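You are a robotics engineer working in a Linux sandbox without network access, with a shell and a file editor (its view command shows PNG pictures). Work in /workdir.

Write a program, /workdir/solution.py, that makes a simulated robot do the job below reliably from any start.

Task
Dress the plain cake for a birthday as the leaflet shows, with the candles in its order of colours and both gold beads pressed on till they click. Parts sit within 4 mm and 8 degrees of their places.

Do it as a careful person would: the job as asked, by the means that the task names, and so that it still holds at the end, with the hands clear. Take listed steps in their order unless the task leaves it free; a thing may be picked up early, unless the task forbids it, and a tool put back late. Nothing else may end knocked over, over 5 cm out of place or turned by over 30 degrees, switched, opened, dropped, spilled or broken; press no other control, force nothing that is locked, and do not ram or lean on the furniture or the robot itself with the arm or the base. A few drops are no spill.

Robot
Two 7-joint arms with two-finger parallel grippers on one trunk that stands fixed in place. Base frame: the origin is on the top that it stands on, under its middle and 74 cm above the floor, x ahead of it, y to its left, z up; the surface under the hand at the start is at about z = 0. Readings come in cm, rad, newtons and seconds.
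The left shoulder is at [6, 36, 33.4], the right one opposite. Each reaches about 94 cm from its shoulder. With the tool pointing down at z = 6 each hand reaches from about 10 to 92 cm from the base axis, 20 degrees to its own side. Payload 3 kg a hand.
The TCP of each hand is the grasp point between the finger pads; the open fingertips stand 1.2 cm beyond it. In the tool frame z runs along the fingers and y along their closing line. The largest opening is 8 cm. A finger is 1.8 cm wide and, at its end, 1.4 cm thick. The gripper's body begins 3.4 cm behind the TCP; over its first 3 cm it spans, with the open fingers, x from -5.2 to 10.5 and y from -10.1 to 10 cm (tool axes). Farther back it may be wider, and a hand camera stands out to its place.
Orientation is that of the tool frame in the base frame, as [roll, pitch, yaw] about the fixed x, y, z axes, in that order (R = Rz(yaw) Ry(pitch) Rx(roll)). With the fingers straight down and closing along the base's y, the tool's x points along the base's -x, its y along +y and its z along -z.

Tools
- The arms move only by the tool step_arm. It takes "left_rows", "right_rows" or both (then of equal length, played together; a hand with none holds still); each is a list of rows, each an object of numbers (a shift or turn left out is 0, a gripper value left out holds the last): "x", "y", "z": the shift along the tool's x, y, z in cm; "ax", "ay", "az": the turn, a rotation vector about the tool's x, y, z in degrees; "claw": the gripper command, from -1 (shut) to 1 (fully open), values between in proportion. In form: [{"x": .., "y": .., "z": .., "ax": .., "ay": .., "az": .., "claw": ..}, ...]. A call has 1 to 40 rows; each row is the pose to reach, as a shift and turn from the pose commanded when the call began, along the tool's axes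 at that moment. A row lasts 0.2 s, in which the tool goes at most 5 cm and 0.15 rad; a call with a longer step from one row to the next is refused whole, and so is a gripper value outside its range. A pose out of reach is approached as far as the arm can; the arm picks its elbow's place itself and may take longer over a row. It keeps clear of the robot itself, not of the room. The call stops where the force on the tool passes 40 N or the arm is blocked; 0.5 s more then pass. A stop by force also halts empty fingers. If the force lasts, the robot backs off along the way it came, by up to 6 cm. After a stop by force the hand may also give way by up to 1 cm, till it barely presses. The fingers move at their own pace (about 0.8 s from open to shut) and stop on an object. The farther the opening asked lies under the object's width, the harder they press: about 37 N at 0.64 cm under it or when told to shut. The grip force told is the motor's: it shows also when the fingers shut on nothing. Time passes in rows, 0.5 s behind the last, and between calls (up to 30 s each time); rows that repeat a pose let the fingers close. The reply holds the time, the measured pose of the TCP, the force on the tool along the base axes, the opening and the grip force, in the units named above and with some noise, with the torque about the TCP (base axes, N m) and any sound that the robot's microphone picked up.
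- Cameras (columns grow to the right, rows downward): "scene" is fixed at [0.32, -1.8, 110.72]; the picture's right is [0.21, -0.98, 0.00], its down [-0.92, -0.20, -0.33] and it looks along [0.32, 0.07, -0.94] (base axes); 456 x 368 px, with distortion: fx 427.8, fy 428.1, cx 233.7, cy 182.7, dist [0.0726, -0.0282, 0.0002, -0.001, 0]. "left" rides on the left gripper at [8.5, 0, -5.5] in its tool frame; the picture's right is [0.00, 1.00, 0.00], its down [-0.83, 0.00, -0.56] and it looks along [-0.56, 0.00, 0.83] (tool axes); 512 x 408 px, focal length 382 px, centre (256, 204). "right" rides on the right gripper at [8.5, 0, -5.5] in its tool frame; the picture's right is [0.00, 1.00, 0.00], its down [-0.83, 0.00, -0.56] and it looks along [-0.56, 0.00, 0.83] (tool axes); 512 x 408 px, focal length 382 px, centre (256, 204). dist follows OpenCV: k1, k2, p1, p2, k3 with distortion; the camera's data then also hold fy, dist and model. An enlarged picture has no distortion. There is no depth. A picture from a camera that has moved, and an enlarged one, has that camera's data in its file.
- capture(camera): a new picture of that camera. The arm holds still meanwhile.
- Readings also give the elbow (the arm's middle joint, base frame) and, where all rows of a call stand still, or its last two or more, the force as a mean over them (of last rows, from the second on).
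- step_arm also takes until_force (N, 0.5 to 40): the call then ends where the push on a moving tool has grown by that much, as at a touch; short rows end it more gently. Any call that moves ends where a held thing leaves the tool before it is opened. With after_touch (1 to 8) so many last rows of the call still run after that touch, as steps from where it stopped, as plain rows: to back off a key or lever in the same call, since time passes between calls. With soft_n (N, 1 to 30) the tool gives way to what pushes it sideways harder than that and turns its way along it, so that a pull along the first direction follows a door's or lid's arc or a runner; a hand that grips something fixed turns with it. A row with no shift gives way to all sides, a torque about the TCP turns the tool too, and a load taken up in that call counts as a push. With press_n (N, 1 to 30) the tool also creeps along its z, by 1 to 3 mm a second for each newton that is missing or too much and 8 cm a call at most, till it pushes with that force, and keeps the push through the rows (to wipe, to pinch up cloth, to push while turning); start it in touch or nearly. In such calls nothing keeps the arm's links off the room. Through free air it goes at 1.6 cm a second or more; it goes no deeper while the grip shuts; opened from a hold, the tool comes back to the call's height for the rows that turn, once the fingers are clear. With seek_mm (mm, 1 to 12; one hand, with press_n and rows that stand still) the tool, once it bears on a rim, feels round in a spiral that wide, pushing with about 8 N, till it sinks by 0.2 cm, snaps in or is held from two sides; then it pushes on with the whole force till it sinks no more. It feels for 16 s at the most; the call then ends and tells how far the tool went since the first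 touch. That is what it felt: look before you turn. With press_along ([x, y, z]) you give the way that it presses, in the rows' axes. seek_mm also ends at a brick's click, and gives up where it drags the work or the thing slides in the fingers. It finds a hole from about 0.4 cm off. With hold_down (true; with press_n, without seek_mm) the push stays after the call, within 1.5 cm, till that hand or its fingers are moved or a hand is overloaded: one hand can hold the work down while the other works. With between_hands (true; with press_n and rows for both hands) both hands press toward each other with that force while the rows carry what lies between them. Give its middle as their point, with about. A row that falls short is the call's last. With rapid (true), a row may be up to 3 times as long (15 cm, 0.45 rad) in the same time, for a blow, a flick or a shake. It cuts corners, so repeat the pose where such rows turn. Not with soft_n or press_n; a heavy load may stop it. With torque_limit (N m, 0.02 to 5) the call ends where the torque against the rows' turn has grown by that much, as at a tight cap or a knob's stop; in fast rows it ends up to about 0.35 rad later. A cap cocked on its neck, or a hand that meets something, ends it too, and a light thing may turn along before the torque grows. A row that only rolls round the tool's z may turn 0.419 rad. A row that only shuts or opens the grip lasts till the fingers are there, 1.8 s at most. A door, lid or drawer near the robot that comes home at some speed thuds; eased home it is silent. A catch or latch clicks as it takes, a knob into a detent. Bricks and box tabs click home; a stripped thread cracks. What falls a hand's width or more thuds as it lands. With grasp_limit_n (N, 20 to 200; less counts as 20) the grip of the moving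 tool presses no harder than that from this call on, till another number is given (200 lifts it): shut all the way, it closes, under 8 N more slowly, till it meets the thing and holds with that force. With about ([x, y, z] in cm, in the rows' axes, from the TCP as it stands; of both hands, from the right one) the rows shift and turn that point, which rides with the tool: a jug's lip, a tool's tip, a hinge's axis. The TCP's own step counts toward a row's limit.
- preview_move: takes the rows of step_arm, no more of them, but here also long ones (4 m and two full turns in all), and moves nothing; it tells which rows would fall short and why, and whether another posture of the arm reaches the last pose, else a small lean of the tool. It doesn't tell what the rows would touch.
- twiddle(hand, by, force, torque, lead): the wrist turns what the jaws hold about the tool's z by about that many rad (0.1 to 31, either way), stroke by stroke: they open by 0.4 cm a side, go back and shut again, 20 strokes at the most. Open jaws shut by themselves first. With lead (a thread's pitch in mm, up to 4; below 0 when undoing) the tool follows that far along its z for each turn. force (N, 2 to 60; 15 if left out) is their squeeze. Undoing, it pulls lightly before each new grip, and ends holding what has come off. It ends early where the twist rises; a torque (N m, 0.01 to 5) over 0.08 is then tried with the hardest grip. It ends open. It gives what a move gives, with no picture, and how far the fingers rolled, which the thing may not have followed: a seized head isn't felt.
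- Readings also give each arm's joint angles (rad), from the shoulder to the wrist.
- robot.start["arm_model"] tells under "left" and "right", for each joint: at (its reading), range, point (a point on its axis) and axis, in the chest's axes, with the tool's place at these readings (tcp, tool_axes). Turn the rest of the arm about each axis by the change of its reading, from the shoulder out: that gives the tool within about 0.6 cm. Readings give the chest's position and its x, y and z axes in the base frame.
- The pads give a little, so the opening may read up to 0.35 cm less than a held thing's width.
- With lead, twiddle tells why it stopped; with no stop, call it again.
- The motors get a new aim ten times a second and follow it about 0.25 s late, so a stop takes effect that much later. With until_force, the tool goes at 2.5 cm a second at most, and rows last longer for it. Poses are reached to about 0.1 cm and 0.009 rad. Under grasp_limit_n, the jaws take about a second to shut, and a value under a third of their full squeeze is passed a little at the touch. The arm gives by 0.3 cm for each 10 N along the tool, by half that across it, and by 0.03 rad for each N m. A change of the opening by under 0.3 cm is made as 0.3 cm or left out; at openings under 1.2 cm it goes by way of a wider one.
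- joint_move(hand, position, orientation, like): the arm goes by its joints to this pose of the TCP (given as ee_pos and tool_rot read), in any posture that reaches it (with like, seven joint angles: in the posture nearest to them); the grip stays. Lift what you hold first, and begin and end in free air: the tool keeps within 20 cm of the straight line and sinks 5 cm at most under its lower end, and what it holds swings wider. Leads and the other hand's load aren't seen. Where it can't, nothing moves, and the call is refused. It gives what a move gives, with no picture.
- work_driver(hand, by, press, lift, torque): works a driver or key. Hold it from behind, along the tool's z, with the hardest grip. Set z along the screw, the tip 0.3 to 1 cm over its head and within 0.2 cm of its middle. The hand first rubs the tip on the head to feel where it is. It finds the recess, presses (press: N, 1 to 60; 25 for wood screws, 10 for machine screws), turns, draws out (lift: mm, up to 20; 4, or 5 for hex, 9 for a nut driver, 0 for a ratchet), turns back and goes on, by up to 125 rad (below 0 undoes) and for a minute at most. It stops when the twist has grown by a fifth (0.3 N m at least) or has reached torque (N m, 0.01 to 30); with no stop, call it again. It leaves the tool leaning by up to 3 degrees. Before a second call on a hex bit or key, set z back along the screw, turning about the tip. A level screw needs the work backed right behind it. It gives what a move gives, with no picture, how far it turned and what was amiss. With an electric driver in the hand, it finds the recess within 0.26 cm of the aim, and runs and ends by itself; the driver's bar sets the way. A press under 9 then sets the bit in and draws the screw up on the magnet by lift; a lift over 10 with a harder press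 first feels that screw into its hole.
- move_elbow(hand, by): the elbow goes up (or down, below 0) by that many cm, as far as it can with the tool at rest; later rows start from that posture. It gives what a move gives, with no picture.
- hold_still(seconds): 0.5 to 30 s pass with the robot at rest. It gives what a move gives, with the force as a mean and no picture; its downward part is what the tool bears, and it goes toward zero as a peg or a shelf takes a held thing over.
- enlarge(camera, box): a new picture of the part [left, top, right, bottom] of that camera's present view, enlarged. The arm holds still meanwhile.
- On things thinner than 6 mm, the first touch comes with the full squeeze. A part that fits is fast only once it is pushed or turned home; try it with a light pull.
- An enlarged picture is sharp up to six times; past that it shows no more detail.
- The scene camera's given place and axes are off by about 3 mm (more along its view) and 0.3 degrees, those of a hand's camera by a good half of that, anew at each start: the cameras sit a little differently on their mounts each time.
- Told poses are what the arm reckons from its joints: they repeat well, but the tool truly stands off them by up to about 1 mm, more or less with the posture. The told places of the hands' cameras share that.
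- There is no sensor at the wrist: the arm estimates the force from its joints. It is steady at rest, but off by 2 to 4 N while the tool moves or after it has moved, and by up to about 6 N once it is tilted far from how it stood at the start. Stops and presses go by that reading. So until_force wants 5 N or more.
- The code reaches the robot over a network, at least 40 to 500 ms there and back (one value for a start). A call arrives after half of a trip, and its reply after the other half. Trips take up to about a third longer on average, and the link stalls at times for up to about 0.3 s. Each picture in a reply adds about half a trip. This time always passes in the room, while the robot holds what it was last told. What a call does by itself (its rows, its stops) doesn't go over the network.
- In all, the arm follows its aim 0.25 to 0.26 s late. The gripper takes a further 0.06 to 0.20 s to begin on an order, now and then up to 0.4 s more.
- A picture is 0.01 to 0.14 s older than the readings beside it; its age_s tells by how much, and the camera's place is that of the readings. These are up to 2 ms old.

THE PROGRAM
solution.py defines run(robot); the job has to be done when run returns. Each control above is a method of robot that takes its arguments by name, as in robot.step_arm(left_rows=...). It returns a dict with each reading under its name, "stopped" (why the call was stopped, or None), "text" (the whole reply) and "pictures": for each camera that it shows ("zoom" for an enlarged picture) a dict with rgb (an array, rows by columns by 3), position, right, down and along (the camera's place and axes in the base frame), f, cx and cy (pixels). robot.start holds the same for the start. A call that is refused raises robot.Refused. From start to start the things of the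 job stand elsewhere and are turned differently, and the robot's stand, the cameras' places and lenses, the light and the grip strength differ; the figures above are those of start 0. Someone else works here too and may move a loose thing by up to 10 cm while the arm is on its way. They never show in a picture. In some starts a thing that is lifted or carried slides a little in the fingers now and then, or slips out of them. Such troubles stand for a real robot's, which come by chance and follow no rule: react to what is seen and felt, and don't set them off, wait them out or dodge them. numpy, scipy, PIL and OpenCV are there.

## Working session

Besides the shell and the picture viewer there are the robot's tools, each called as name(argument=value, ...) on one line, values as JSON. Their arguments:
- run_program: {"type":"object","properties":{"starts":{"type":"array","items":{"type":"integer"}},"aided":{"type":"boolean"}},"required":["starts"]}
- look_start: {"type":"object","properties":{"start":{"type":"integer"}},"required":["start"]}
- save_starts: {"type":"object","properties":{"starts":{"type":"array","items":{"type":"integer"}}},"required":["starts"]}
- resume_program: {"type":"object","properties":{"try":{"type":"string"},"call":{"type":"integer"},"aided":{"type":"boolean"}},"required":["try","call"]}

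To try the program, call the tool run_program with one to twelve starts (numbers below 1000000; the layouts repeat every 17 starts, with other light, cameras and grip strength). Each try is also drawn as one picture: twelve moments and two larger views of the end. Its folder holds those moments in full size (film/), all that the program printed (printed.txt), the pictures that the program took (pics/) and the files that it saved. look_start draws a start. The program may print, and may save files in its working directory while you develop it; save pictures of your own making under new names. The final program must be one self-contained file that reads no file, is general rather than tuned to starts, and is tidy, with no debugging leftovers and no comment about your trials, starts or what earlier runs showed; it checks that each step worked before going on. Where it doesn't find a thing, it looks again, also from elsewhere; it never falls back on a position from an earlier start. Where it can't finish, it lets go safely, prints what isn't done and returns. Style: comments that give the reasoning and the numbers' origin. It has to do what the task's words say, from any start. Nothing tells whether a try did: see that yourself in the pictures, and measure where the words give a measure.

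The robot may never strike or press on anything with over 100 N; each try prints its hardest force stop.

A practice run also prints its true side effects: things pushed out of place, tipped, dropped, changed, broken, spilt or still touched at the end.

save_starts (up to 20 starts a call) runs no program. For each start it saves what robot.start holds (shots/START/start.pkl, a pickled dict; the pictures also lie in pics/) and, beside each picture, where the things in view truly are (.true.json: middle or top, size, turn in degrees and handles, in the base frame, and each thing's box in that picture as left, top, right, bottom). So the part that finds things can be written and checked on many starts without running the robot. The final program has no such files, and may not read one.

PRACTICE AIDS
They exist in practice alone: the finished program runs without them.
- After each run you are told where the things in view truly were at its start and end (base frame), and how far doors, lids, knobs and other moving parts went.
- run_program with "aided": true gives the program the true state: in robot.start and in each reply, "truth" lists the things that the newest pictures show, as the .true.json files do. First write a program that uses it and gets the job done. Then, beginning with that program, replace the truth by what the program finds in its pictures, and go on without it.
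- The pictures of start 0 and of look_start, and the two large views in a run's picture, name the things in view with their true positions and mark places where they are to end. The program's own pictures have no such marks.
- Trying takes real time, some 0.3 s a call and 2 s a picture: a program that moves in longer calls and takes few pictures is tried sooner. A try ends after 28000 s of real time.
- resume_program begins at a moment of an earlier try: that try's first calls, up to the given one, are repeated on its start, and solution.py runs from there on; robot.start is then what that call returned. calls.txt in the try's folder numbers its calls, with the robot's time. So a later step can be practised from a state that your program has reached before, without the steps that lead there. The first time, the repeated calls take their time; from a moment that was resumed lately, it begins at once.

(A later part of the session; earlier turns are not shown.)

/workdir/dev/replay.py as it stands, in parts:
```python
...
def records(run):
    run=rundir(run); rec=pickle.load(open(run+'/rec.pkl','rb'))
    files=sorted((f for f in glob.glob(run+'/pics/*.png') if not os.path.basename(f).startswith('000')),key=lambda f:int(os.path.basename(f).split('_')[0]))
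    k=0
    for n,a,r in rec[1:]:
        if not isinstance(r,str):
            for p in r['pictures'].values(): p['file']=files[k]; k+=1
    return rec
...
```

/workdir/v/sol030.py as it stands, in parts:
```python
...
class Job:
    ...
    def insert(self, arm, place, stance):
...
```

```bash
cd /workdir && cat src/p2_fit.py; cat dev/hooks.py
```

```text
# ---------------------------------------------------------------- edge models
# Things are found by laying the edges of a model over a picture and moving the model till they agree.

class Lathe:
    """A solid of revolution about z. Its profile runs from the axis at the foot round to the axis at the top.

    A profile row is (radius, height, crease, rough): crease weighs the circle there where it is no outline
    (0: not seen), and rough is how far the real surface strays from the model up to the next row.
    """
    CELL = 0.02

    def __init__(self, profile, at=(0, 0, 0)):
        self.profile, self.at = np.array(profile, float), np.array(at, float)
        self.r, self.z, self.crease, self.rough = self.profile.T
        self.normal = unit(np.stack([np.diff(self.z), -np.diff(self.r)], 1))
        self.low = np.array([-self.r.max(), -self.r.max(), self.z.min()]) + at
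        self.high = np.array([self.r.max(), self.r.max(), self.z.max()]) + at
        outline = np.stack([self.r, self.z - self.z.min()], 1) / self.CELL
        section = np.zeros(np.ceil(outline.max(0)[::-1]).astype(int) + 2, np.uint8)
        cv2.fillPoly(section, [np.round(outline).astype(np.int32)], 1)
        # Shrunk by two cells, so that a point on the surface does not hide itself.
        self.section = cv2.erode(np.pad(section, ((2, 0), (0, 0))), np.ones((5, 5), np.uint8))[2:] > 0

    def radius_at(self, heights):
        """The outer radius at these heights, 0 beyond the ends."""
        share = (np.asarray(heights)[..., None] - self.z[:-1]) / (np.diff(self.z) + 1e-9)
        return np.where((share >= 0) & (share <= 1), self.r[:-1] + share * np.diff(self.r), 0).max(-1)

    def edges(self, eye, step):
        """Rows of (point, tangent, weight, rough) for outlines and creases, hidden or not."""
        eye = eye - self.at
        reach, bearing = np.hypot(eye[0], eye[1]) + 1e-9, np.arctan2(eye[1], eye[0])
        out, up = self.normal.T
        # A face is turned to the eye where out * reach * cos(azimuth - bearing) exceeds this.
        level = out * self.r[:-1] + up * (self.z[:-1] - eye[2])
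        rows = []
        for i in np.flatnonzero(np.abs(level) < out * reach):
            count = max(1, round(np.hypot(self.r[i + 1] - self.r[i], self.z[i + 1] - self.z[i]) / step))
            for azimuth in bearing + np.arccos(level[i] / (out[i] * reach)) * np.array([1, -1]):
                a, b = ([self.r[k] * np.cos(azimuth), self.r[k] * np.sin(azimuth), self.z[k]] for k in (i, i + 1))
                rows.append(line_edges(a, b, count, 1, self.rough[i]))
        for i in range(1, len(self.r) - 1):
            circle = circle_edges((0, 0, self.z[i]), self.r[i], step, 1, max(self.rough[i - 1:i + 1]))
            toward = (circle[:, 0] * eye[0] + circle[:, 1] * eye[1]) / self.r[i]
            before, after = out[i - 1] * toward > level[i - 1], out[i] * toward > level[i]
            convex = out[i - 1] * up[i] > up[i - 1] * out[i]
            circle[:, 6] = np.where(before & after, self.crease[i], (before ^ after) & convex)
            rows.append(circle[circle[:, 6] > 0])
        rows = np.vstack(rows)
        rows[:, :3] += self.at
        return rows

    def hides(self, points, eye):
        way = unit(eye - points)
        near, far = slab(points, way, self.low, self.high)
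        hidden = np.zeros(len(points), bool)
        hit = far > near
        t = near[hit, None] + (far - near)[hit, None] * np.linspace(0.02, 0.98, 32)
        p = points[hit, None] + way[hit, None] * t[..., None] - self.at
        row = np.clip(np.round((p[..., 2] - self.z.min()) / self.CELL).astype(int), 0, len(self.section) - 1)
        column = np.round(np.hypot(p[..., 0], p[..., 1]) / self.CELL).astype(int)
        hidden[hit] = self.section[row, np.minimum(column, self.section.shape[1] - 1)].any(1)
        return hidden


class Block:
    """A box that hides what lies behind it."""

    def __init__(self, low, high):
        self.low, self.high = np.array(low, float), np.array(high, float)

    def hides(self, points, eye):
        near, far = slab(points, unit(eye - points), self.low + 0.02, self.high - 0.02)
        return (far > near) & (near < norm(eye - points, axis=1))


def slab(start, way, low, high):
    """How far along each ray it enters and leaves a box."""
    way = np.where(np.abs(way) < 1e-9, 1e-9, way)
    a, b = (np.asarray(low) - start) / way, (np.asarray(high) - start) / way
    return np.maximum(np.minimum(a, b).max(1), 0), np.maximum(a, b).min(1)


def line_edges(a, b, count, weight, rough):
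    a, b = np.asarray(a, float), np.asarray(b, float)
    rows = np.empty((count, 8))
    rows[:, :3] = a + (b - a) * ((np.arange(count) + 0.5) / count)[:, None]
    rows[:, 3:6], rows[:, 6], rows[:, 7] = (b - a) / count, weight, rough
    return rows


def circle_edges(centre, radius, step, weight, rough):
    count = max(8, round(2 * np.pi * radius / step))
    a = np.arange(count) * 2 * np.pi / count
    rows = np.zeros((count, 8))
    rows[:, 0], rows[:, 1] = radius * np.cos(a), radius * np.sin(a)
    rows[:, 3], rows[:, 4] = -rows[:, 1] * 2 * np.pi / count, rows[:, 0] * 2 * np.pi / count
    rows[:, :3] += centre
    rows[:, 6], rows[:, 7] = weight, rough
    return rows


class Shape:
    """Solids and drawn edges of one rigid thing. grain (cm) is the finest detail needed to recognise it."""

    def __init__(self, centre, grain, step, solids=(), chains=(), circles=(), rough=0.0):
        self.centre, self.grain, self.step, self.solids = np.array(centre, float), grain, step, list(solids)
        self.size_doubt = 0.0       # the share by which it may look larger or smaller than the model
        drawn = [line_edges(a, b, max(1, round(norm(np.subtract(b, a)) / step)), 1, rough)
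                 for chain in chains for a, b in zip(chain, chain[1:])]
        drawn += [circle_edges(at, radius, step, 1, rough) for at, radius in circles]
        self.drawn = np.vstack(drawn + [np.zeros((0, 8))])
        extremes = np.vstack([self.drawn[:, :3]] + [corners(solid.low, solid.high) for solid in self.solids])
        self.box = corners(extremes.min(0), extremes.max(0))
        self.reach = norm(extremes - self.centre, axis=1).max()

    def hides(self, T, points, eye):
        back = inverse(T)
        points, eye = apply(back, points), apply(back, eye)
        hidden = np.zeros(len(points), bool)
        for solid in self.solids:
            hidden |= solid.hides(points, eye)
        return hidden

    def visible_edges(self, T, eye, screens):
        """The edges, in the base frame, that neither the thing itself nor a (shape, pose) in screens hides."""
        own_eye = apply(inverse(T), eye)
        rows = np.vstack([self.drawn] + [s.edges(own_eye, self.step) for s in self.solids if isinstance(s, Lathe)])
        rows[:, :3], rows[:, 3:6] = apply(T, rows[:, :3]), rows[:, 3:6] @ T[:3, :3].T
        sight = unit(apply(T, self.centre) - eye)
        for shape, place in [(self, T)] + screens:
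            if norm(np.cross(apply(place, shape.centre) - eye, sight)) < shape.reach + self.reach:
                rows = rows[~shape.hides(place, rows[:, :3], eye)]
        return rows


class View:
    """A picture with its camera's pose (x right, y down, z ahead) and the things known to be in the way."""
    # Brightness and two colour differences. Colour counts more, because shadows change it least.
    CHANNELS = np.array([[1 / 3, 1 / 3, 1 / 3], [1.1, -1.1, 0], [0.55, 0.55, -1.1]], np.float32)

    def __init__(self, rgb, camera, f, middle, screens=()):
        self.rgb, self.camera, self.f, self.middle = rgb, camera, f, np.array(middle, float)
        self.eye, self.size, self.screens = camera[:3, 3], np.array(rgb.shape[1::-1]), list(screens)
        self._levels, self._maps = {}, {}

    def project(self, points):
        p = apply(inverse(self.camera), points)
        return self.middle + self.f * p[..., :2] / np.maximum(p[..., 2:], 0.1)

    def ray(self, pixels):
        p = (np.asarray(pixels, float) - self.middle) / self.f
        return np.concatenate([p, np.ones_like(p[..., :1])], -1) @ self.camera[:3, :3].T

    def on_level(self, pixels, height):
        ray = self.ray(pixels)
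        return self.eye + ray * (height - self.eye[2]) / np.minimum(ray[..., 2:], -1e-3)

    def shows(self, pixels, border=0):
        return ((pixels >= border) & (pixels <= self.size - 1 - border)).all(-1)

    def pixels_per_cm(self, point):
        return self.f / max((point - self.eye) @ self.camera[:3, 2], 1)

    def slopes(self, level):
        """Colour gradients relative to the brightness, in the picture shrunk by 2 ** level."""
        if level not in self._levels:
            small = cv2.resize(self.rgb.astype(np.float32), None, fx=0.5 ** level, fy=0.5 ** level,
                               interpolation=cv2.INTER_AREA)
            image = cv2.GaussianBlur(cv2.transform(small, self.CHANNELS), (0, 0), 0.7 if level else 1.0)
            light = cv2.blur(image[..., 0], (7, 7))[..., None] + 25
            gx, gy = (cv2.Sobel(image, -1, dx, 1 - dx, scale=1 / 8) / light for dx in (1, 0))
            self._levels[level] = np.stack([(gx * gx).sum(2), (gx * gy).sum(2), (gy * gy).sum(2)], -1)
        return self._levels[level]

    def edge_maps(self, level):
        """For 12 directions of an edge's normal: how clearly such an edge runs within a pixel of each place."""
        if level not in self._maps:
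            maps = [clearness(edge_strength(self.slopes(level), np.cos(a), np.sin(a)))
                    for a in np.arange(12) * np.pi / 12]
            self._maps[level] = np.array([cv2.GaussianBlur(m, (0, 0), 0.6) for m in maps], np.float32)
        return self._maps[level]

    def pixel_motion(self, points, pivot):
        """How the pixels of points move with a shift and a small turn about the pivot: n x 2 x 6."""
        p = apply(inverse(self.camera), points)
        axes = self.camera[:3, :3].T
        shift = self.f / p[:, 2, None, None] * (axes[:2] - (p[:, :2] / p[:, 2:])[..., None] * axes[2])
        return np.concatenate([shift, np.cross((points - pivot)[:, None], shift)], 2)


def edge_strength(slopes, nx, ny):
    """The gradient across an edge with this normal, less the gradient along it."""
    xx, xy, yy = np.moveaxis(slopes, -1, 0)
    across = np.maximum(xx * nx * nx + 2 * xy * nx * ny + yy * ny * ny, 0)
    return np.maximum(np.sqrt(across) - 1.5 * np.sqrt(np.maximum(xx + yy - across, 0)), 0)


def clearness(strength):
    """0 for grain and shading (about 1 % a pixel), near 1 for a real edge (5 % and more)."""
    return strength ** 2 / (strength ** 2 + 0.025 ** 2)


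class Estimate:
    """A thing's pose and what is unknown about it.

    The columns of spread are one-sigma changes (shift, then turn about the shape's centre). What no column
    holds stays fixed: that is how "stands on the table" or "lies between the pads" is told to the fit.
    """

    def __init__(self, shape, T, spread):
        self.shape, self.T, self.spread = shape, T, spread
        self.support = 0.0      # the share of the model's visible edges that the last picture bore out
        self.evidence = 0.0     # cm of edge borne out less cm of edge missed, over all pictures
        self.exposed = 0.0      # cm of edge that the last picture should have shown

    @classmethod
    def about(cls, shape, T, shift, tilt, pivot=None):
        """With these sigmas (one or three each) along the frame's axes and about them, through the pivot."""
        spread = np.diag(np.concatenate([np.broadcast_to(shift, 3), np.broadcast_to(tilt, 3)]))
        if pivot is not None:
            spread[:3, 3:] = np.cross(spread[3:, 3:], apply(T, shape.centre) - pivot).T
        return cls(shape, T, spread)

    @property
    def centre(self):
        return apply(self.T, self.shape.centre)

    def changed(self, amounts, spread=None):
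        change, pivot = self.spread @ amounts, self.centre
        T = pose(pivot + change[:3], turn(change[3:])) @ shifted(self.T, -pivot)
        out = Estimate(self.shape, T, self.spread if spread is None else spread)
        out.support, out.evidence = self.support, self.evidence
        return out

    def moved(self, by):
        out = Estimate(self.shape, by @ self.T, np.kron(np.eye(2), by[:3, :3]) @ self.spread)
        out.support, out.evidence = self.support, self.evidence
        return out

    def favoured(self, evidence):
        self.evidence = evidence
        return self

    def loosened(self, shift, tilt=0.0):
        """The same, less certain by that much."""
        wider = np.hstack([self.spread, Estimate.about(self.shape, self.T, shift, tilt).spread])
        return self.changed(np.zeros(self.spread.shape[1]), np.linalg.qr(wider.T, mode='r').T)

    def with_point_at(self, point, height, sigma):
        """Updated by the knowledge that this point of it lies at that height."""
        row = np.append(EZ, np.cross(point - self.centre, EZ)) @ self.spread / sigma
        cover = np.linalg.inv(np.outer(row, row) + np.eye(len(row)))
        return self.changed(cover @ row * (height - point[2]) / sigma, self.spread @ np.linalg.cholesky(cover))

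    def in_view(self, view, screens):
        """Visible edges: points, pixels, normals in the picture, weights (cm as seen) and roughness (pixels)."""
        rows = self.shape.visible_edges(self.T, view.eye, view.screens + list(screens))
        pixels = view.project(rows[:, :3])
        rows, pixels = rows[view.shows(pixels, 3)], pixels[view.shows(pixels, 3)]
        run, scale = view.project(rows[:, :3] + rows[:, 3:6]) - pixels, view.pixels_per_cm(self.centre)
        normals = unit(np.stack([run[:, 1], -run[:, 0]], 1))
        return rows[:, :3], pixels, normals, rows[:, 6] * norm(run, axis=1) / scale, rows[:, 7] * scale

    def coarse_level(self, view):
        return int(max(0, np.round(np.log2(view.pixels_per_cm(self.centre) * self.shape.grain))))

    def slid(self, view, screens=()):
        """Shifted across the picture, within three sigmas, to where most edges agree; with a rough score."""
        level = self.coarse_level(view)
        maps, k = view.edge_maps(level), 0.5 ** level
        _, pixels, normals, weights, _ = self.in_view(view, screens)
        motion = view.pixel_motion(self.centre[None], self.centre)[0] @ self.spread * k
        cover = motion @ motion.T + 0.5 * np.eye(2)
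        rx, ry = np.minimum(np.ceil(3 * np.sqrt(np.diag(cover))), 60).astype(int)
        maps = np.pad(maps, ((0, 0), (ry, ry + 1), (rx, rx + 1)))
        bins = np.round(np.arctan2(normals[:, 1], normals[:, 0]) * 12 / np.pi).astype(int) % 12
        score = np.zeros((2 * ry + 1, 2 * rx + 1), np.float32)
        for (x, y), b, w in zip(np.round((pixels + 0.5) * k - 0.5).astype(int), bins, weights):
            score += w * maps[b, y:y + 2 * ry + 1, x:x + 2 * rx + 1]
        shifts = np.stack(np.meshgrid(np.arange(-rx, rx + 1), np.arange(-ry, ry + 1)), -1)
        oddness = (shifts @ np.linalg.inv(cover) * shifts).sum(2)
        score -= (0.35 + 0.01 * oddness) * weights.sum()
        best = np.unravel_index(np.argmax(score), score.shape)
        return motion.T @ np.linalg.solve(cover - 0.49 * np.eye(2), shifts[best]), score[best]

    def fitted(self, views, amounts=None, screens=()):
        """Moved till its edges lie on those of the views, from coarse to fine (reweighted least squares)."""
        # An error in size looks like one in distance. So a shift along the line of sight is fitted too, and dropped.
        seeming = np.append(self.shape.size_doubt * (self.centre - views[0].eye), np.zeros(3))
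        free, count = Estimate(self.shape, self.T, np.column_stack([self.spread, seeming])), self.spread.shape[1] + 1
        amounts = np.zeros(count) if amounts is None else np.append(amounts, 0)
        for finer, window in ((0, 2.5), (0, 1.5), (1, 2.0), (1, 1.5), (2, 2.0), (3, 1.5), (3, 1.2)):
            now = free.changed(amounts)
            found = [now.offsets(view, screens, max(0, now.coarse_level(view) - finer), window) for view in views]
            motion, offset, weight, clear, scale = (np.concatenate(column) for column in zip(*found))
            motion = motion @ free.spread
            # Neighbouring edge points err alike, so all together count as 30 independent ones.
            trust = 30 * weight * clear / (weight.sum() + 1e-9)
            step = np.zeros(count)
            for width in (3.0, 2.0, 1.5):
                w = trust / (1 + ((offset - motion @ step) / width) ** 2) ** 2
                knowledge = motion.T * w @ motion + np.eye(count)
                step = np.linalg.solve(knowledge, motion.T @ (w * offset) - amounts)
            amounts = amounts + step
        borne_out = weight @ (clear / (1 + ((offset - motion @ step) / 1.5) ** 4))
        out = self.changed(amounts[:-1], self.spread @ np.linalg.cholesky(np.linalg.inv(knowledge)[:-1, :-1]))
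        out.support, out.exposed = borne_out / (weight.sum() + 1e-9), weight.sum()
        out.evidence += borne_out - weight.sum() * (0.4 + 0.005 * amounts @ amounts)
        return out

    def offsets(self, view, screens, level, window):
        """For each edge point, how far along its normal the picture's edge lies, in units of the expected error."""
        points, pixels, normals, weights, rough = self.in_view(view, screens)
        if not len(points):
            return np.zeros((0, 6)), *np.zeros((4, 0))
        k = 0.5 ** level
        window, error = np.hypot(window, rough * k), np.hypot(0.7, rough * k)
        steps = np.arange(-int(2.5 * window.max()) - 3, int(2.5 * window.max()) + 4)
        places = (((pixels + 0.5) * k - 0.5)[:, None] + steps[:, None] * normals[:, None]).astype(np.float32)
        slopes = cv2.remap(view.slopes(level), places, None, cv2.INTER_LINEAR)
        strength = edge_strength(slopes, normals[:, :1], normals[:, 1:])
        # An edge is a narrow peak; shading and gleams are wide, and cancel against their values 3 pixels aside.
        before, middle, after = strength[:, 2:-4], strength[:, 3:-3], strength[:, 4:-2]
        sharp = np.maximum(middle - (strength[:, :-6] + strength[:, 6:]) / 2, 0)
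        merit = ((middle >= before) & (middle > after)) * clearness(1.5 * sharp) * sharp ** 0.2
        merit *= np.exp(-0.5 * (steps[3:-3] / window[:, None]) ** 2)
        i = np.arange(len(points)), np.argmax(merit, 1)
        peak = 0.5 * (before[i] - after[i]) / np.minimum(before[i] - 2 * middle[i] + after[i], -1e-9)
        offset = steps[3:-3][i[1]] + np.clip(peak, -0.5, 0.5)
        motion = np.einsum('ni,nij->nj', normals, view.pixel_motion(points, self.centre)) * k
        return motion / error[:, None], offset / error, weights, clearness(1.5 * sharp[i]) * (merit[i] > 0), error


def best_fits(guesses, view, keep, screens=()):
    """The guesses that suit the view best after fitting, the best first."""
    slid = [(guess, *guess.slid(view, screens)) for guess in guesses]
    slid.sort(key=lambda entry: -entry[2] - entry[0].evidence)
    fits = [guess.fitted([view], amounts, screens) for guess, amounts, _ in slid[:keep]]
    return sorted(fits, key=lambda fit: -fit.evidence)


# ---- DEV HOOKS
import time as _time, pickle as _pickle, traceback as _tb, sys as _sys
np.set_printoptions(precision=2, suppress=True, linewidth=200)
class _D: t=0; n=0; rec=[]; f=None; depth=0; truth=[]; quiet=False
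def _log(*a):
    if _D.f is None: _D.f=open('log.txt','w')
    print('%4d %5.0f %4.0f'%(_D.n,_D.t,_time.process_time()),' '*_D.depth+' '.join(str(x) for x in a),file=_D.f,flush=True)
class _Rec:
    def __init__(s,robot):
        s.robot,s.Refused,s.start=robot,robot.Refused,robot.start
        _D.rec.append(('start',{},robot.start))
    def __getattr__(s,name):
        def call(**k):
            _D.n+=1
            try: r=getattr(s.robot,name)(**k)
            except s.Refused as e:
                _D.rec.append((name,k,str(e))); _log('REFUSED',name,e); raise
            _D.t=r.get('time',_D.t)
            if r.get('truth'): _D.truth=r['truth']
            if r.get('stopped'): _log('STOPPED',name,r['stopped'])
            for l in r['text'].split('\n'):
                if 'heard' in l: _log('HEARD',l)
            _D.rec.append((name,k,{**r,'pictures':{c:{**p,'rgb':None} for c,p in r.get('pictures',{}).items()}}))
            return r
        return call
def _est(e): return '%s t%.0f s%.2f e%.1f'%(e.centre,angle_between(e.T[:3,2],EZ)/DEG,e.support,e.evidence)
def _err(e):
    c=[t for t in _D.truth if 'centre' in t]
    if not c: return ''
    t=min(c,key=lambda t:norm(np.array(t['centre'])-e.centre)); d=e.centre-t['centre']
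    return 'err %s t%s'%(d,t.get('tilt')) if norm(d)<3 else 'err ?'
def _wrap(cls,name,before=None,after=None):
    f=getattr(cls,name)
    def g(*a,**k):
        if before: _log(name,before(*a,**k)); _D.depth+=1
        try: r=f(*a,**k)
        except Trouble as e:
            if not getattr(e,'logged',0): _log('TROUBLE in',name,e); e.logged=1
            raise
        finally:
            if before: _D.depth-=1
        if after: _log(name,'->',after(r,*a,**k))
        return r
    setattr(cls,name,g)
def _tilt(T): return '%s p%.0f y%.0f'%(T[:3,3].round(1),angle_between(T[:3,2],-EZ)/DEG,np.arctan2(-T[1,0],-T[0,0])/DEG)
_wrap(Job,'fill',lambda s,p:'===== '+p.name)
_wrap(Job,'find_leaflet',lambda s:'',lambda r,s:(r,_est(s.scene.leaflet)))
_wrap(Job,'survey',lambda s:'',lambda r,s:(_est(s.scene.cake.estimate),len(s.scene.boards),[p.colour for p in s.scene.parts]))
_wrap(Job,'examine',None,lambda r,s,arm,spot,k,c:'%s %s %s'%(c,spot,[_est(p.estimate) for p in s.scene.parts[-1:] if norm((p.estimate.centre-spot)[:2])<3]))
_wrap(Job,'study',lambda s,p:p.kind.name+' '+_est(p.estimate),lambda r,s,p:_est(p.estimate)+' '+_err(p.estimate))
_wrap(Job,'inspect',lambda s:'')
_wrap(Job,'pick',lambda s,p,pl:p.kind.name)
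_wrap(Job,'go_look',None,lambda r,*a,**k:r.side+' '+_tilt(r.tool))
_wrap(Job,'see_load',None,lambda r,s,arm,*a:'%s s%.2f d%s a%.1f %s'%(r,arm.held.support,arm.held.centre-apply(arm.grip.held,arm.held.shape.centre),angle_between(arm.held.T[:3,2],arm.grip.held[:3,2])/DEG,_err(arm.held.moved(arm.tool))))
_wrap(Job,'hand_over',lambda s,g,m:g.side)
_wrap(Job,'lay_down',lambda s,a,st:a.side+' '+_tilt(st.tool))
_wrap(Job,'insert',lambda s,a,p,st:a.side+' '+_tilt(st.tool))
_wrap(Job,'press_bead',None,lambda r,s,arm,home:(r,arm.tool[2,3]-home[2,3]))
_wrap(Job,'push_home',None,lambda r,s,arm,k,home:(r,(arm.tool-home)[:3,3],arm.force))
_wrap(Job,'sits',None,lambda r,s,v,p,pl:(pl.name,r,_est(p.estimate),p.estimate.centre-apply(pl.goal(s.scene),p.kind.shape.centre),_err(p.estimate)))
_wrap(Planner,'picking',None,lambda r,s:r and '%s %s held %s a%.0f rise %s'%(r[0],_tilt(r[2].tool),r[1].held[:3,3],angle_between(r[1].held[:3,2],-EZ)/DEG,r[2].away))
_wrap(Arm,'shut_on',None,lambda r,s,p,g:'%.2f of %.2f'%(s.opening,g.width))
_follow=Thing.follow
def _f(s,view,*a,**k):
    c=s.estimate.centre; r=_follow(s,view,*a,**k)
    _log('follow',getattr(getattr(s,'kind',0),'name','cake'),r,'d',s.estimate.centre-c,_est(s.estimate),_err(s.estimate) if hasattr(s,'kind') else ''); return r
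Thing.follow=_f
_run=run
def run(robot):
    try: (globals().get('probe') or _run)(_Rec(robot))
    except Exception: _log(_tb.format_exc()); print(_tb.format_exc()[-500:])
    finally:
        _log('END')
        if not _D.quiet: _pickle.dump(_D.rec,open('rec.pkl','wb'))
```

```bash
cd /workdir && ls runs | tail -12; cat runs/030_start2*/printed.txt | uniq -c; grep -v -e go_look -e see_load -e follow runs/030_start2*/log.txt | cut -c1-170 | sed 's/  */ /g' | head -150
```

```text
028_start0
029_start0
029_start12
029_start7
030_start1
030_start2
030_start3
030_start4
030_start5
030_start6
030_start7
030_start8
      5 bead on the right pole: the bead is no longer where it was
      1 holder 2: the right hand needs a new plan
      1 holder 4: the holder is no longer where it was
     15 holder 5: no place to look from
      1 Not done: holder 5, purple candle
 2 8 1 find_leaflet 
 8 15 2 find_leaflet -> (['red', 'yellow', 'green', 'blue', 'purple'], '[59.03 2.1 13.81] t60 s0.58 e59.4')
 8 15 2 survey 
 44 61 4 survey -> ('[35.2 -1.6 7.52] t0 s0.00 e0.0', 2, ['yellow', 'purple', 'blue', 'red', 'green', 'gold', 'gold'])
 48 65 4 examine -> gold [24.89 59.71 0. ] []
 49 65 5 examine -> gold [33.01 39.28 0. ] ['[32.51 40.92 0.98] t6 s0.84 e2.9']
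 50 65 5 examine -> gold [22.07 30.87 0. ] []
 51 65 5 examine -> gold [ 8.3 45.17 0. ] []
 52 65 6 examine -> gold [34.61 12.33 0. ] []
 53 65 6 examine -> gold [35.37 43.71 0. ] []
 54 65 7 examine -> gold [ 8.94 28.82 0. ] []
 55 65 7 examine -> gold [21.6 17.24 0. ] []
 56 65 8 examine -> white [31.52 28.55 0.7 ] ['[31.6 28.74 2.54] t0 s0.72 e5.6']
 57 65 9 examine -> white [42.3 38.17 0.7 ] ['[42.15 38.06 2.53] t1 s0.84 e7.7']
 58 65 9 examine -> white [21.88 24.29 0. ] ['[22.26 24.55 1.84] t1 s0.84 e7.3']
 59 65 10 examine -> white [ 7.66 27.41 0. ] []
 60 65 11 examine -> white [20.98 13.19 0. ] ['[21.38 13.8 1.68] t2 s0.81 e6.7']
 61 65 11 examine -> white [23.87 0.7 0.5 ] []
 62 65 12 examine -> white [13.09 33.52 0. ] []
 63 65 13 examine -> white [51.6 13.32 0.9 ] []
 69 86 16 examine -> pink [ 19.21 -42.26 0. ] []
 70 86 16 examine -> gold [ 16.76 -14.71 0. ] ['[ 16.49 -14.57 0.77] t3 s0.82 e3.2']
 71 86 17 examine -> white [ 50.73 -13.52 1. ] []
 72 86 18 examine -> white [51.2 -3.71 1.3 ] []
 73 86 18 examine -> white [ 50.75 -11.31 0.9 ] []
 74 86 19 examine -> white [ 50.65 -18.38 1.2 ] []
 75 86 20 examine -> white [ 7.65 -27.9 0. ] []
 76 86 20 examine -> white [ 50.66 -15.94 1.1 ] []
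 77 86 21 examine -> white [ 6.87 -44.52 3. ] []
 78 86 21 examine -> white [25.97 -2.58 7.5 ] []
 82 102 22 examine -> white [31.29 30.91 0.7 ] []
 83 102 22 examine -> white [ 2.68 -27.01 3. ] ['[ 2.79 -27.57 4.23] t110 s0.85 e2.9']
 83 102 22 fill ===== left pole
 83 102 22 pick pole
 83 102 24 picking -> right [ 41.8 -23.8 15.1] p10 y179 held [ 2.31 0. 14.1 ] a10 rise [0. 0. 1.5]
 91 120 24 shut_on -> 0.60 of 0.60
 94 124 24 insert right [39. 4.2 19.5] p10 y129
 106 142 24 push_home -> (np.True_, array([ 0.01, -0.03, 0.07]), array([ 2. , -0.3, 3.2]))
 110 147 24 sits -> ('left pole', np.True_, '[39. 4.3 12.7] t0 s0.75 e8.8', array([-0.04, -0.02, -0.06]), 'err [-0. -0.1 0. ] t0')
 110 147 24 fill ===== right pole
 110 147 24 pick pole
 110 147 25 picking -> right [ 41.8 -33.8 13.8] p20 y127 held [ 4.55 0. 12.2 ] a20 rise [0. 0. 2.5]
 118 160 26 shut_on -> 0.60 of 0.60
 121 165 26 insert right [38.8 -7.6 18.3] p20 y149
 130 179 26 push_home -> (np.True_, array([-0.05, -0.02, -0. ]), array([2.6, 0.5, 1.3]))
 134 184 26 sits -> ('right pole', np.True_, '[38.79 -7.61 12.62] t1 s0.77 e9.5', array([-0.14, 0.05, -0.12]), 'err [-0.11 -0.01 -0.08] t0')
 134 184 26 fill ===== banner
 134 184 26 pick banner
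 134 184 26 study banner [ 24.83 -39.06 2.11] t1 s0.82 e46.1
 140 198 29 study -> [ 25.02 -39.02 2.21] t1 s0.66 e89.9 err [-0.08 0.08 -0.09] t0
 140 198 30 picking -> left [ 25.2 -39. 3.1] p10 y-150 held [0.26 0. 2.37] a10 rise [0. 0. 3.5]
 152 221 30 shut_on -> 0.30 of 0.30
 155 225 30 insert left [38.8 -1.7 18.3] p10 y88
 168 251 31 push_home -> (np.True_, array([-0.05, -0.02, 0.32]), array([0.4, 0.7, 3.7]))
 172 256 31 sits -> ('banner', np.True_, '[38.97 -1.55 17.67] t2 s0.74 e31.6', array([-0.03, 0. , 0.09]), 'err [-0.03 -0.05 0.17] t0')
 172 256 31 fill ===== bead on the left pole
 172 256 31 pick bead
 172 256 31 study bead [ 16.49 -14.57 0.77] t3 s0.82 e3.2
 185 283 33 study -> [ 16.68 -14.68 0.87] t3 s0.86 e6.6 err [-0.02 0.02 -0.03] t0
 185 283 34 picking -> left [ 16.7 -14.7 1.6] p3 y-60 held [-0. 0. 1.55] a0 rise [0. 0. 3.5]
 194 297 34 shut_on -> 1.55 of 1.71
 197 301 34 insert left [39.1 4.4 21. ] p0 y-91
 221 332 35 HEARD heard: snap
 222 333 35 press_bead -> (True, np.float64(-0.09120357210803576))
 226 337 35 sits -> ('bead on the left pole', True, '[39. 4.4 20.25] t0 s0.85 e3.1', array([-0.06, -0.02, 0.03]), 'err [-0. 0.1 0.05] t0')
 226 337 35 fill ===== bead on the right pole
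 226 337 35 pick bead
 226 337 35 study bead [32.51 40.92 0.98] t6 s0.84 e2.9
 229 340 35 TROUBLE in study the bead is no longer where it was
 233 344 36 examine -> gold [46.3 60.16 0. ] []
 234 344 36 examine -> gold [46.16 25.18 0.7 ] []
 235 344 37 examine -> gold [ 9.04 44.67 0. ] []
 236 344 37 examine -> gold [21.61 59.21 0. ] []
 237 344 37 examine -> gold [22.08 30.7 0. ] []
 238 344 38 examine -> gold [29.05 9.48 0. ] []
 239 344 38 examine -> gold [25.55 55.28 0. ] []
 240 344 38 examine -> gold [38.92 39.73 0. ] []
 244 354 39 examine -> gold [32.41 14. 0.7 ] []
 245 354 39 examine -> gold [41.31 12.73 0. ] []
 246 354 40 examine -> gold [25.57 60.58 0. ] []
 247 354 40 examine -> gold [46.66 20.72 0. ] []
 248 354 40 examine -> gold [37.21 3.38 7.5 ] ['[39. 4.4 20.25] t0 s0.85 e3.1']
 249 354 41 examine -> gold [23.13 28.81 0.7 ] []
 250 354 41 examine -> gold [44.58 52.34 0. ] []
 251 354 41 examine -> gold [39.22 40.72 0. ] []
 255 364 42 examine -> gold [33.05 39.44 0. ] ['[32.48 41.05 0.97] t6 s0.83 e2.8']
 255 364 42 pick bead
 255 364 42 study bead [32.48 41.05 0.97] t6 s0.83 e2.8
 267 381 43 TROUBLE in study the bead is no longer where it was
 271 386 43 examine -> gold [45.91 59.9 0. ] []
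 272 386 43 examine -> gold [45.91 24.71 0.7 ] []
 273 386 44 examine -> gold [22.01 30.49 0. ] []
 274 386 44 examine -> gold [ 8.46 45.1 0. ] []
 275 386 45 examine -> gold [21.7 17.62 0. ] []
 276 386 45 examine -> gold [25.18 53.77 0. ] []
 277 386 45 examine -> gold [38.31 39.8 0. ] []
 278 386 46 examine -> gold [49.66 60.38 0. ] []
 282 396 46 examine -> gold [32.44 14.09 0.7 ] []
 283 396 46 examine -> gold [25.74 60.65 0. ] []
 284 396 47 examine -> gold [46.72 20.93 0. ] []
 285 396 47 examine -> gold [37.14 3.6 7.5 ] ['[39. 4.4 20.25] t0 s0.85 e3.1']
 286 396 47 examine -> gold [41.57 15. 0.7 ] []
 287 396 48 examine -> gold [22.69 28.97 0.7 ] []
 288 396 48 examine -> gold [39.27 40.7 0. ] []
 289 396 48 examine -> gold [ 7.62 46.28 0. ] []
 293 406 49 examine -> gold [32.94 39.41 0. ] ['[32.46 41.05 1. ] t7 s0.84 e2.8']
 293 406 49 pick bead
 293 406 49 study bead [32.46 41.05 1. ] t7 s0.84 e2.8
 296 410 49 TROUBLE in study the bead is no longer where it was
 300 414 50 examine -> gold [46.31 60.15 0. ] []
 301 414 50 examine -> gold [29.08 9.45 0. ] []
 302 414 51 examine -> gold [46.06 25.54 0.7 ] []
 303 414 51 examine -> gold [ 8.87 44.71 0. ] []
 304 414 51 examine -> gold [21.69 59.06 0. ] []
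 305 414 52 examine -> gold [21.97 30.84 0. ] []
 306 414 52 examine -> gold [30.6 39.48 0. ] []
 307 414 52 examine -> gold [46.73 30.9 0. ] []
 311 424 53 examine -> gold [32.44 14.06 0.7 ] []
 312 424 53 examine -> gold [25.72 60.63 0. ] []
 313 424 54 examine -> gold [46.75 20.7 0. ] []
 314 424 54 examine -> gold [41.25 12.44 0. ] []
 315 424 54 examine -> gold [37.23 3.48 7.5 ] ['[39. 4.4 20.25] t0 s0.85 e3.1']
 316 424 55 examine -> gold [23.22 29.04 0.7 ] []
 317 424 55 examine -> gold [39.24 40.69 0. ] []
 318 424 55 examine -> gold [ 7.7 46.38 0. ] []
 322 434 56 examine -> gold [33.09 39.49 0. ] ['[32.46 41.08 0.96] t6 s0.81 e2.7']
 322 434 56 pick bead
 322 434 56 study bead [32.46 41.08 0.96] t6 s0.81 e2.7
 325 439 56 TROUBLE in study the bead is no longer where it was
 329 442 57 examine -> gold [46.37 60.13 0. ] []
 330 442 57 examine -> gold [45.99 25.59 0.7 ] []
 331 442 58 examine -> gold [29.19 9.47 0. ] []
 332 442 58 examine -> gold [ 8.97 44.74 0. ] []
 333 442 58 examine -> gold [22.07 30.31 0. ] []
 334 442 59 examine -> gold [21.7 58.98 0. ] []
 335 442 59 examine -> gold [25.5 55.08 0. ] []
 336 442 59 examine -> gold [38.88 39.7 0. ] []
 340 453 60 examine -> gold [32.47 14.16 0.7 ] []
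 341 453 60 examine -> gold [46.67 21.14 0. ] []
 342 453 61 examine -> gold [25.74 60.65 0. ] []
 343 453 61 examine -> gold [37. 3.42 7.5 ] ['[39. 4.4 20.25] t0 s0.85 e3.1']
 344 453 61 examine -> gold [41.5 14.98 0.7 ] []
 345 453 62 examine -> gold [23.12 28.81 0.7 ] []
 346 453 62 examine -> gold [39.1 40.76 0. ] []
 347 453 62 examine -> gold [ 7.55 46.37 0. ] []
 351 463 63 examine -> gold [32.96 39.44 0. ] ['[32.43 41.08 0.98] t6 s0.85 e2.9']
 351 463 63 pick bead
 351 463 63 study bead [32.43 41.08 0.98] t6 s0.85 e2.9
 354 467 63 TROUBLE in study the bead is no longer where it was
 354 467 63 fill ===== holder 3
```

```bash
cd /workdir && cat dev/pic.py; sed -n '/^ *351 /,$p' runs/030_start2/log.txt | grep -v -e see_load -e follow -e "examine.*\[\]$" | cut -c1-150 | sed 's/  */ /g' | grep -n -e "=====" -e TROUBLE -e study -e examine | head -70; grep -n go_look runs/030_start2/log.txt | sed -n 1,40p | cut -c1-90 | sed 's/  */ /g' | grep -E " (22[0-9]|26[0-9]|35[0-9]) "; ls runs/030_start2 runs/030_start2/film
```

```text
"""python3 dev/pic.py RUN call call ... -> v/p.png"""
import sys; sys.path.insert(0,'/workdir')
from dev.replay import *
rec=records(sys.argv[1]); ims=[]
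for c in sys.argv[2:]:
    c=int(c)
    for p in rec[c][2]['pictures'].values():
        im=cv2.imread(p['file']); k=(3 if len(sys.argv)>6 else 2)
        im=cv2.resize(im,(1280//k,1020//k),interpolation=cv2.INTER_AREA); cv2.putText(im,str(c),(4,16),0,0.6,(0,0,255),2); ims.append(im)
while len(ims)%k: ims.append(0*ims[0])
cv2.imwrite('/workdir/v/p.png',np.vstack([np.hstack(ims[i:i+k]) for i in range(0,len(ims),k)]))
1: 351 463 63 examine -> gold [32.96 39.44 0. ] ['[32.43 41.08 0.98] t6 s0.85 e2.9']
3: 351 463 63 study bead [32.43 41.08 0.98] t6 s0.85 e2.9
5: 354 467 63 TROUBLE in study the bead is no longer where it was
6: 354 467 63 fill ===== holder 3
8: 354 467 63 study holder [21.38 13.8 1.68] t2 s0.81 e6.7
11: 364 485 65 study -> [21.56 13.75 1.84] t1 s0.80 e11.5 err [-0.04 -0.15 -0.06] t1
17: 392 530 66 fill ===== holder 2
19: 392 530 66 study holder [22.26 24.55 1.84] t1 s0.84 e7.3
22: 405 552 67 study -> [22.58 24.92 2.27] t0 s0.80 e11.6 err [-0.02 0.22 -0.43] t0
26: 421 577 69 TROUBLE in insert the right hand needs a new plan
30: 433 598 70 study holder [31.6 28.74 2.54] t0 s0.72 e5.6
33: 443 621 71 study -> [31.58 28.92 2.54] t1 s0.81 e12.8 err [-0.12 0.12 -0.16] t0
39: 473 669 72 fill ===== holder 4
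41: 473 669 72 study holder [ 18.95 -15. 1.89] t0 s0.61 e3.0
43: 476 673 73 TROUBLE in study the holder is no longer where it was
45: 489 677 77 examine -> white [ 16.23 -15.45 0. ] ['[ 16.44 -15.32 1.11] t100 s0.78 e5.6']
47: 493 691 78 examine -> gold [ 35.67 -41.22 0.7 ] ['[ 35.92 -41.97 1.88] t123 s0.81 e3.0']
49: 493 691 78 study holder [ 16.44 -15.32 1.11] t100 s0.78 e5.6
52: 503 714 79 study -> [ 16.62 -15.2 1.13] t100 s0.74 e10.5 err [0.02 0.1 0.03] t100
60: 547 778 80 fill ===== holder 1
62: 547 778 80 study holder [42.15 38.06 2.53] t1 s0.84 e7.7
65: 556 793 81 study -> [42.09 38.02 2.53] t1 s0.82 e12.7 err [-0.11 -0.08 -0.17] t0
71: 588 852 86 fill ===== holder 5
73: 588 852 86 study holder [ 2.79 -27.57 4.23] t110 s0.85 e2.9
74: 588 852 87 TROUBLE in go_look no place to look from
76: 588 852 87 study holder [ 2.79 -27.57 4.23] t110 s0.85 e2.9
77: 588 852 87 TROUBLE in go_look no place to look from
79: 588 852 87 study holder [ 2.79 -27.57 4.23] t110 s0.85 e2.9
80: 588 852 87 TROUBLE in go_look no place to look from
82: 588 852 87 study holder [ 2.79 -27.57 4.23] t110 s0.85 e2.9
83: 588 852 87 TROUBLE in go_look no place to look from
85: 588 852 87 study holder [ 2.79 -27.57 4.23] t110 s0.85 e2.9
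86: 588 852 87 TROUBLE in go_look no place to look from
87: 588 852 87 fill ===== green candle
94: 616 898 88 fill ===== yellow candle
101: 643 942 90 fill ===== blue candle
108: 669 982 92 fill ===== red candle
129: 705 1046 95 fill ===== bead on the right pole
131: 705 1046 95 study bead [ 35.92 -41.97 1.88] t123 s0.81 e3.0
134: 711 1056 96 study -> [ 36.15 -43.62 0.91] t124 s0.74 e7.3 err [-0.05 -0.02 0.01] t124
142: 749 1102 97 fill ===== holder 5
144: 749 1102 97 study holder [ 2.79 -27.57 4.23] t110 s0.85 e2.9
145: 749 1102 97 TROUBLE in go_look no place to look from
147: 749 1102 97 study holder [ 2.79 -27.57 4.23] t110 s0.85 e2.9
148: 749 1102 97 TROUBLE in go_look no place to look from
150: 749 1102 97 study holder [ 2.79 -27.57 4.23] t110 s0.85 e2.9
151: 749 1102 97 TROUBLE in go_look no place to look from
153: 749 1102 97 study holder [ 2.79 -27.57 4.23] t110 s0.85 e2.9
154: 749 1102 97 TROUBLE in go_look no place to look from
156: 749 1102 97 study holder [ 2.79 -27.57 4.23] t110 s0.85 e2.9
157: 749 1102 97 TROUBLE in go_look no place to look from
175: 759 1125 98 fill ===== holder 5
177: 759 1125 98 study holder [ 2.79 -27.57 4.23] t110 s0.85 e2.9
178: 759 1125 98 TROUBLE in go_look no place to look from
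180: 759 1125 98 study holder [ 2.79 -27.57 4.23] t110 s0.85 e2.9
181: 759 1125 98 TROUBLE in go_look no place to look from
183: 759 1125 98 study holder [ 2.79 -27.57 4.23] t110 s0.85 e2.9
184: 759 1125 98 TROUBLE in go_look no place to look from
186: 759 1125 98 study holder [ 2.79 -27.57 4.23] t110 s0.85 e2.9
187: 759 1125 98 TROUBLE in go_look no place to look from
189: 759 1125 98 study holder [ 2.79 -27.57 4.23] t110 s0.85 e2.9
190: 759 1125 98 TROUBLE in go_look no place to look from
100: 177 268 31 go_look -> right [ 18.5 -11.2 13.6] p34 y60
119: 228 340 35 go_look -> left [35.3 38.2 13.8] p34 y-45
130: 242 354 38 go_look -> left [41. 49.4 24.1] p1 y-135
144: 260 375 42 go_look -> left [38. 40.4 13.4] p6 y180
145: 263 378 42 go_look -> left [38.1 41.6 12.8] p6 y-165
146: 266 381 43 go_look -> left [36.7 46.8 11.7] p16 y-120
148: 269 386 43 go_look -> left [34.4 37.7 32.6] p34 y-60
218: 353 467 63 go_look -> left [35.2 38.3 13.8] p34 y-45
223: 356 471 63 go_look -> left [24.8 11.8 15.8] p34 y-30
runs/030_start2:
calls.txt
film
film.png
log.txt
pics
printed.txt
rec.pkl
solution.py

runs/030_start2/film:
00_0s.png
01_36s.png
02_85s.png
03_126s.png
04_179s.png
05_256s.png
06_397s.png
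07_546s.png
08_677s.png
09_792s.png
10_979s.png
11_1143s.png
```

```bash
cd /workdir && python3 dev/pic.py 030_start2 47 49 229 261 83 82 && python3 - <<'E'
import sys; sys.path.insert(0,'/workdir')
from dev.replay import *
rec=records('030_start2')
for t in rec[0][2]['truth']: print({k:v for k,v in t.items() if k in('name','centre','tilt','size')})
E
```

```text
{'name': 'iced plain cake', 'centre': [35.4, -1.5, 3.8], 'size': [23.6, 23.6, 7.5], 'tilt': 0}
{'name': 'candle holder', 'centre': [32.7, 40.5, 1.9], 'size': [2.1, 2.1, 3.7], 'tilt': 1}
{'name': 'red candle', 'centre': [38.5, 22.1, 4.4], 'size': [1.0, 1.0, 7.2], 'tilt': 0}
{'name': 'candle holder', 'centre': [31.7, 28.8, 2.7], 'size': [2.1, 2.1, 3.7], 'tilt': 0}
{'name': 'yellow candle', 'centre': [38.5, 35.3, 4.4], 'size': [1.0, 1.0, 7.2], 'tilt': 0}
{'name': 'candle holder', 'centre': [42.2, 38.1, 2.7], 'size': [2.1, 2.1, 3.7], 'tilt': 0}
{'name': 'green candle', 'centre': [38.5, 17.7, 4.4], 'size': [1.0, 1.0, 7.2], 'tilt': 0}
{'name': 'candle holder', 'centre': [21.6, 13.9, 1.9], 'size': [2.1, 2.1, 3.7], 'tilt': 1}
{'name': 'blue candle', 'centre': [38.5, 26.5, 4.4], 'size': [1.0, 1.0, 7.2], 'tilt': 0}
{'name': 'candle holder', 'centre': [22.6, 24.7, 2.7], 'size': [2.1, 2.1, 3.7], 'tilt': 0}
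{'name': 'purple candle', 'centre': [38.5, 30.9, 4.4], 'size': [1.0, 1.0, 7.2], 'tilt': 0}
{'name': 'banner pole', 'centre': [41.6, -23.8, 8.4], 'size': [1.5, 1.5, 15.0], 'tilt': 0}
{'name': 'banner pole', 'centre': [41.9, -33.8, 8.4], 'size': [1.5, 1.5, 15.0], 'tilt': 0}
{'name': 'birthday banner', 'centre': [25.1, -39.1, 2.3], 'size': [13.3, 1.3, 3.0], 'tilt': 0}
{'name': 'pole bead', 'centre': [16.7, -14.7, 0.9], 'size': [1.7, 1.7, 1.7], 'tilt': 0}
{'name': 'pole bead', 'centre': [36.2, -43.6, 0.9], 'size': [1.7, 1.7, 1.7], 'tilt': 124}
```

View /workdir/v/p.png

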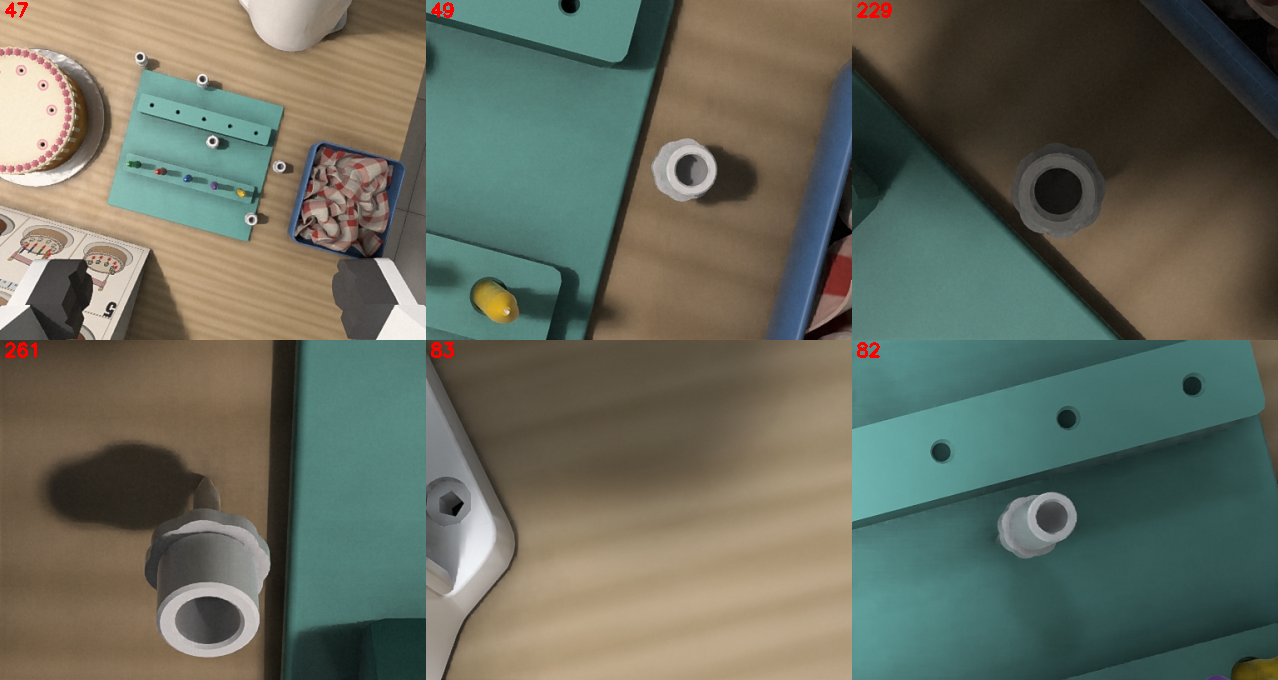

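```bash
cd /workdir && awk '$1>=392 && $1<=434' runs/030_start2/log.txt | cut -c1-150 | sed 's/  */ /g'; for s in 1 3 5 6 7 8; do echo == $s; uniq -c runs/030_start$s/printed.txt | cut -c1-200; done
```

```text
 392 530 66 follow holder True d [-0.01 -0.02 -0.05] [29.1 -1.73 7.19] t0 s0.74 e5.1 err [ 0. -0.13 -0.11] t0
 392 530 66 sits -> ('holder 3', np.True_, '[29.1 -1.73 7.19] t0 s0.74 e5.1', array([-0.01, -0.02, -0.05]), 'err [ 0. -0.13 -0.11] t0')
 392 530 66 fill ===== holder 2
 392 530 66 pick holder
 392 530 66 study holder [22.26 24.55 1.84] t1 s0.84 e7.3
 397 539 67 go_look -> left [25.6 22.6 16. ] p34 y-30
 404 552 67 go_look -> right [24.2 18.8 15.6] p6 y105
 405 552 67 study -> [22.58 24.92 2.27] t0 s0.80 e11.6 err [-0.02 0.22 -0.43] t0
 405 552 68 picking -> right [22.8 24.9 4.7] p20 y-5 held [-1.15 0. 3.89] a20 rise [0. 0. 3.5]
 409 558 68 follow holder True d [ 0.2 -0.29 0.02] [22.78 24.63 2.28] t0 s0.82 e6.8 err [ 0.18 -0.07 -0.42] t0
 411 561 68 follow holder True d [ 0.02 -0.01 0.05] [22.8 24.62 2.34] t0 s0.74 e5.9 err [ 0.2 -0.08 -0.36] t0
 413 565 68 shut_on -> 1.56 of 1.64
 416 569 68 insert right [30.2 2.2 9.4] p20 y139
 420 576 68 see_load -> True s0.61 d[ 0.4 -0.01 0.05] a10.9 err [-0.05 -0.09 -0.08] t12
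 420 576 69 follow cake True d [-0.01 -0.01 0.04] [35.31 -1.8 7.54] t0 s0.80 e14.4 
 421 577 69 TROUBLE in insert the right hand needs a new plan
 422 578 69 lay_down right [ 18.8 -15. 4.1] p9 y170
 424 581 70 REFUSED joint_move it found no way there; nothing moved
 433 598 70 pick holder
 433 598 70 study holder [31.6 28.74 2.54] t0 s0.72 e5.6
== 1
      1 holder 4: there is no way to take the holder
      1 blue candle: it did not go in
      1 blue candle: the left hand needs a new plan
      1 The cake is dressed.
== 3
      1 banner: the banner is no longer where it was
      1 holder 2: the right arm refused: it found no way there; nothing moved
      1 holder 4: the right arm refused: it found no way there; nothing moved
      2 holder 5: the right arm refused: it found no way there; nothing moved
      1 The cake is dressed.
== 5
      1 holder 3: there is no way to take the holder
      1 blue candle: the left hand fell short
      1 blue candle: it did not go in
      1 blue candle: it is not seen to sit right
      1 blue candle: the candle is no longer where it was
      2 blue candle: there is no way to take the candle
      1 The cake is dressed.
== 6
      1 bead on the left pole: it did not go in
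      1 bead on the left pole: the left hand needs a new plan
      5 bead on the right pole: the bead is no longer where it was
      2 holder 3: there is no way to take the holder
      1 holder 2: the holder has moved
      1 holder 2: the holder is no longer where it was
      5 holder 2: the left arm refused: it found no way there; nothing moved
      1 The cake is dressed.
== 7
      1 The cake is dressed.
== 8
      1 The cake is dressed.
```

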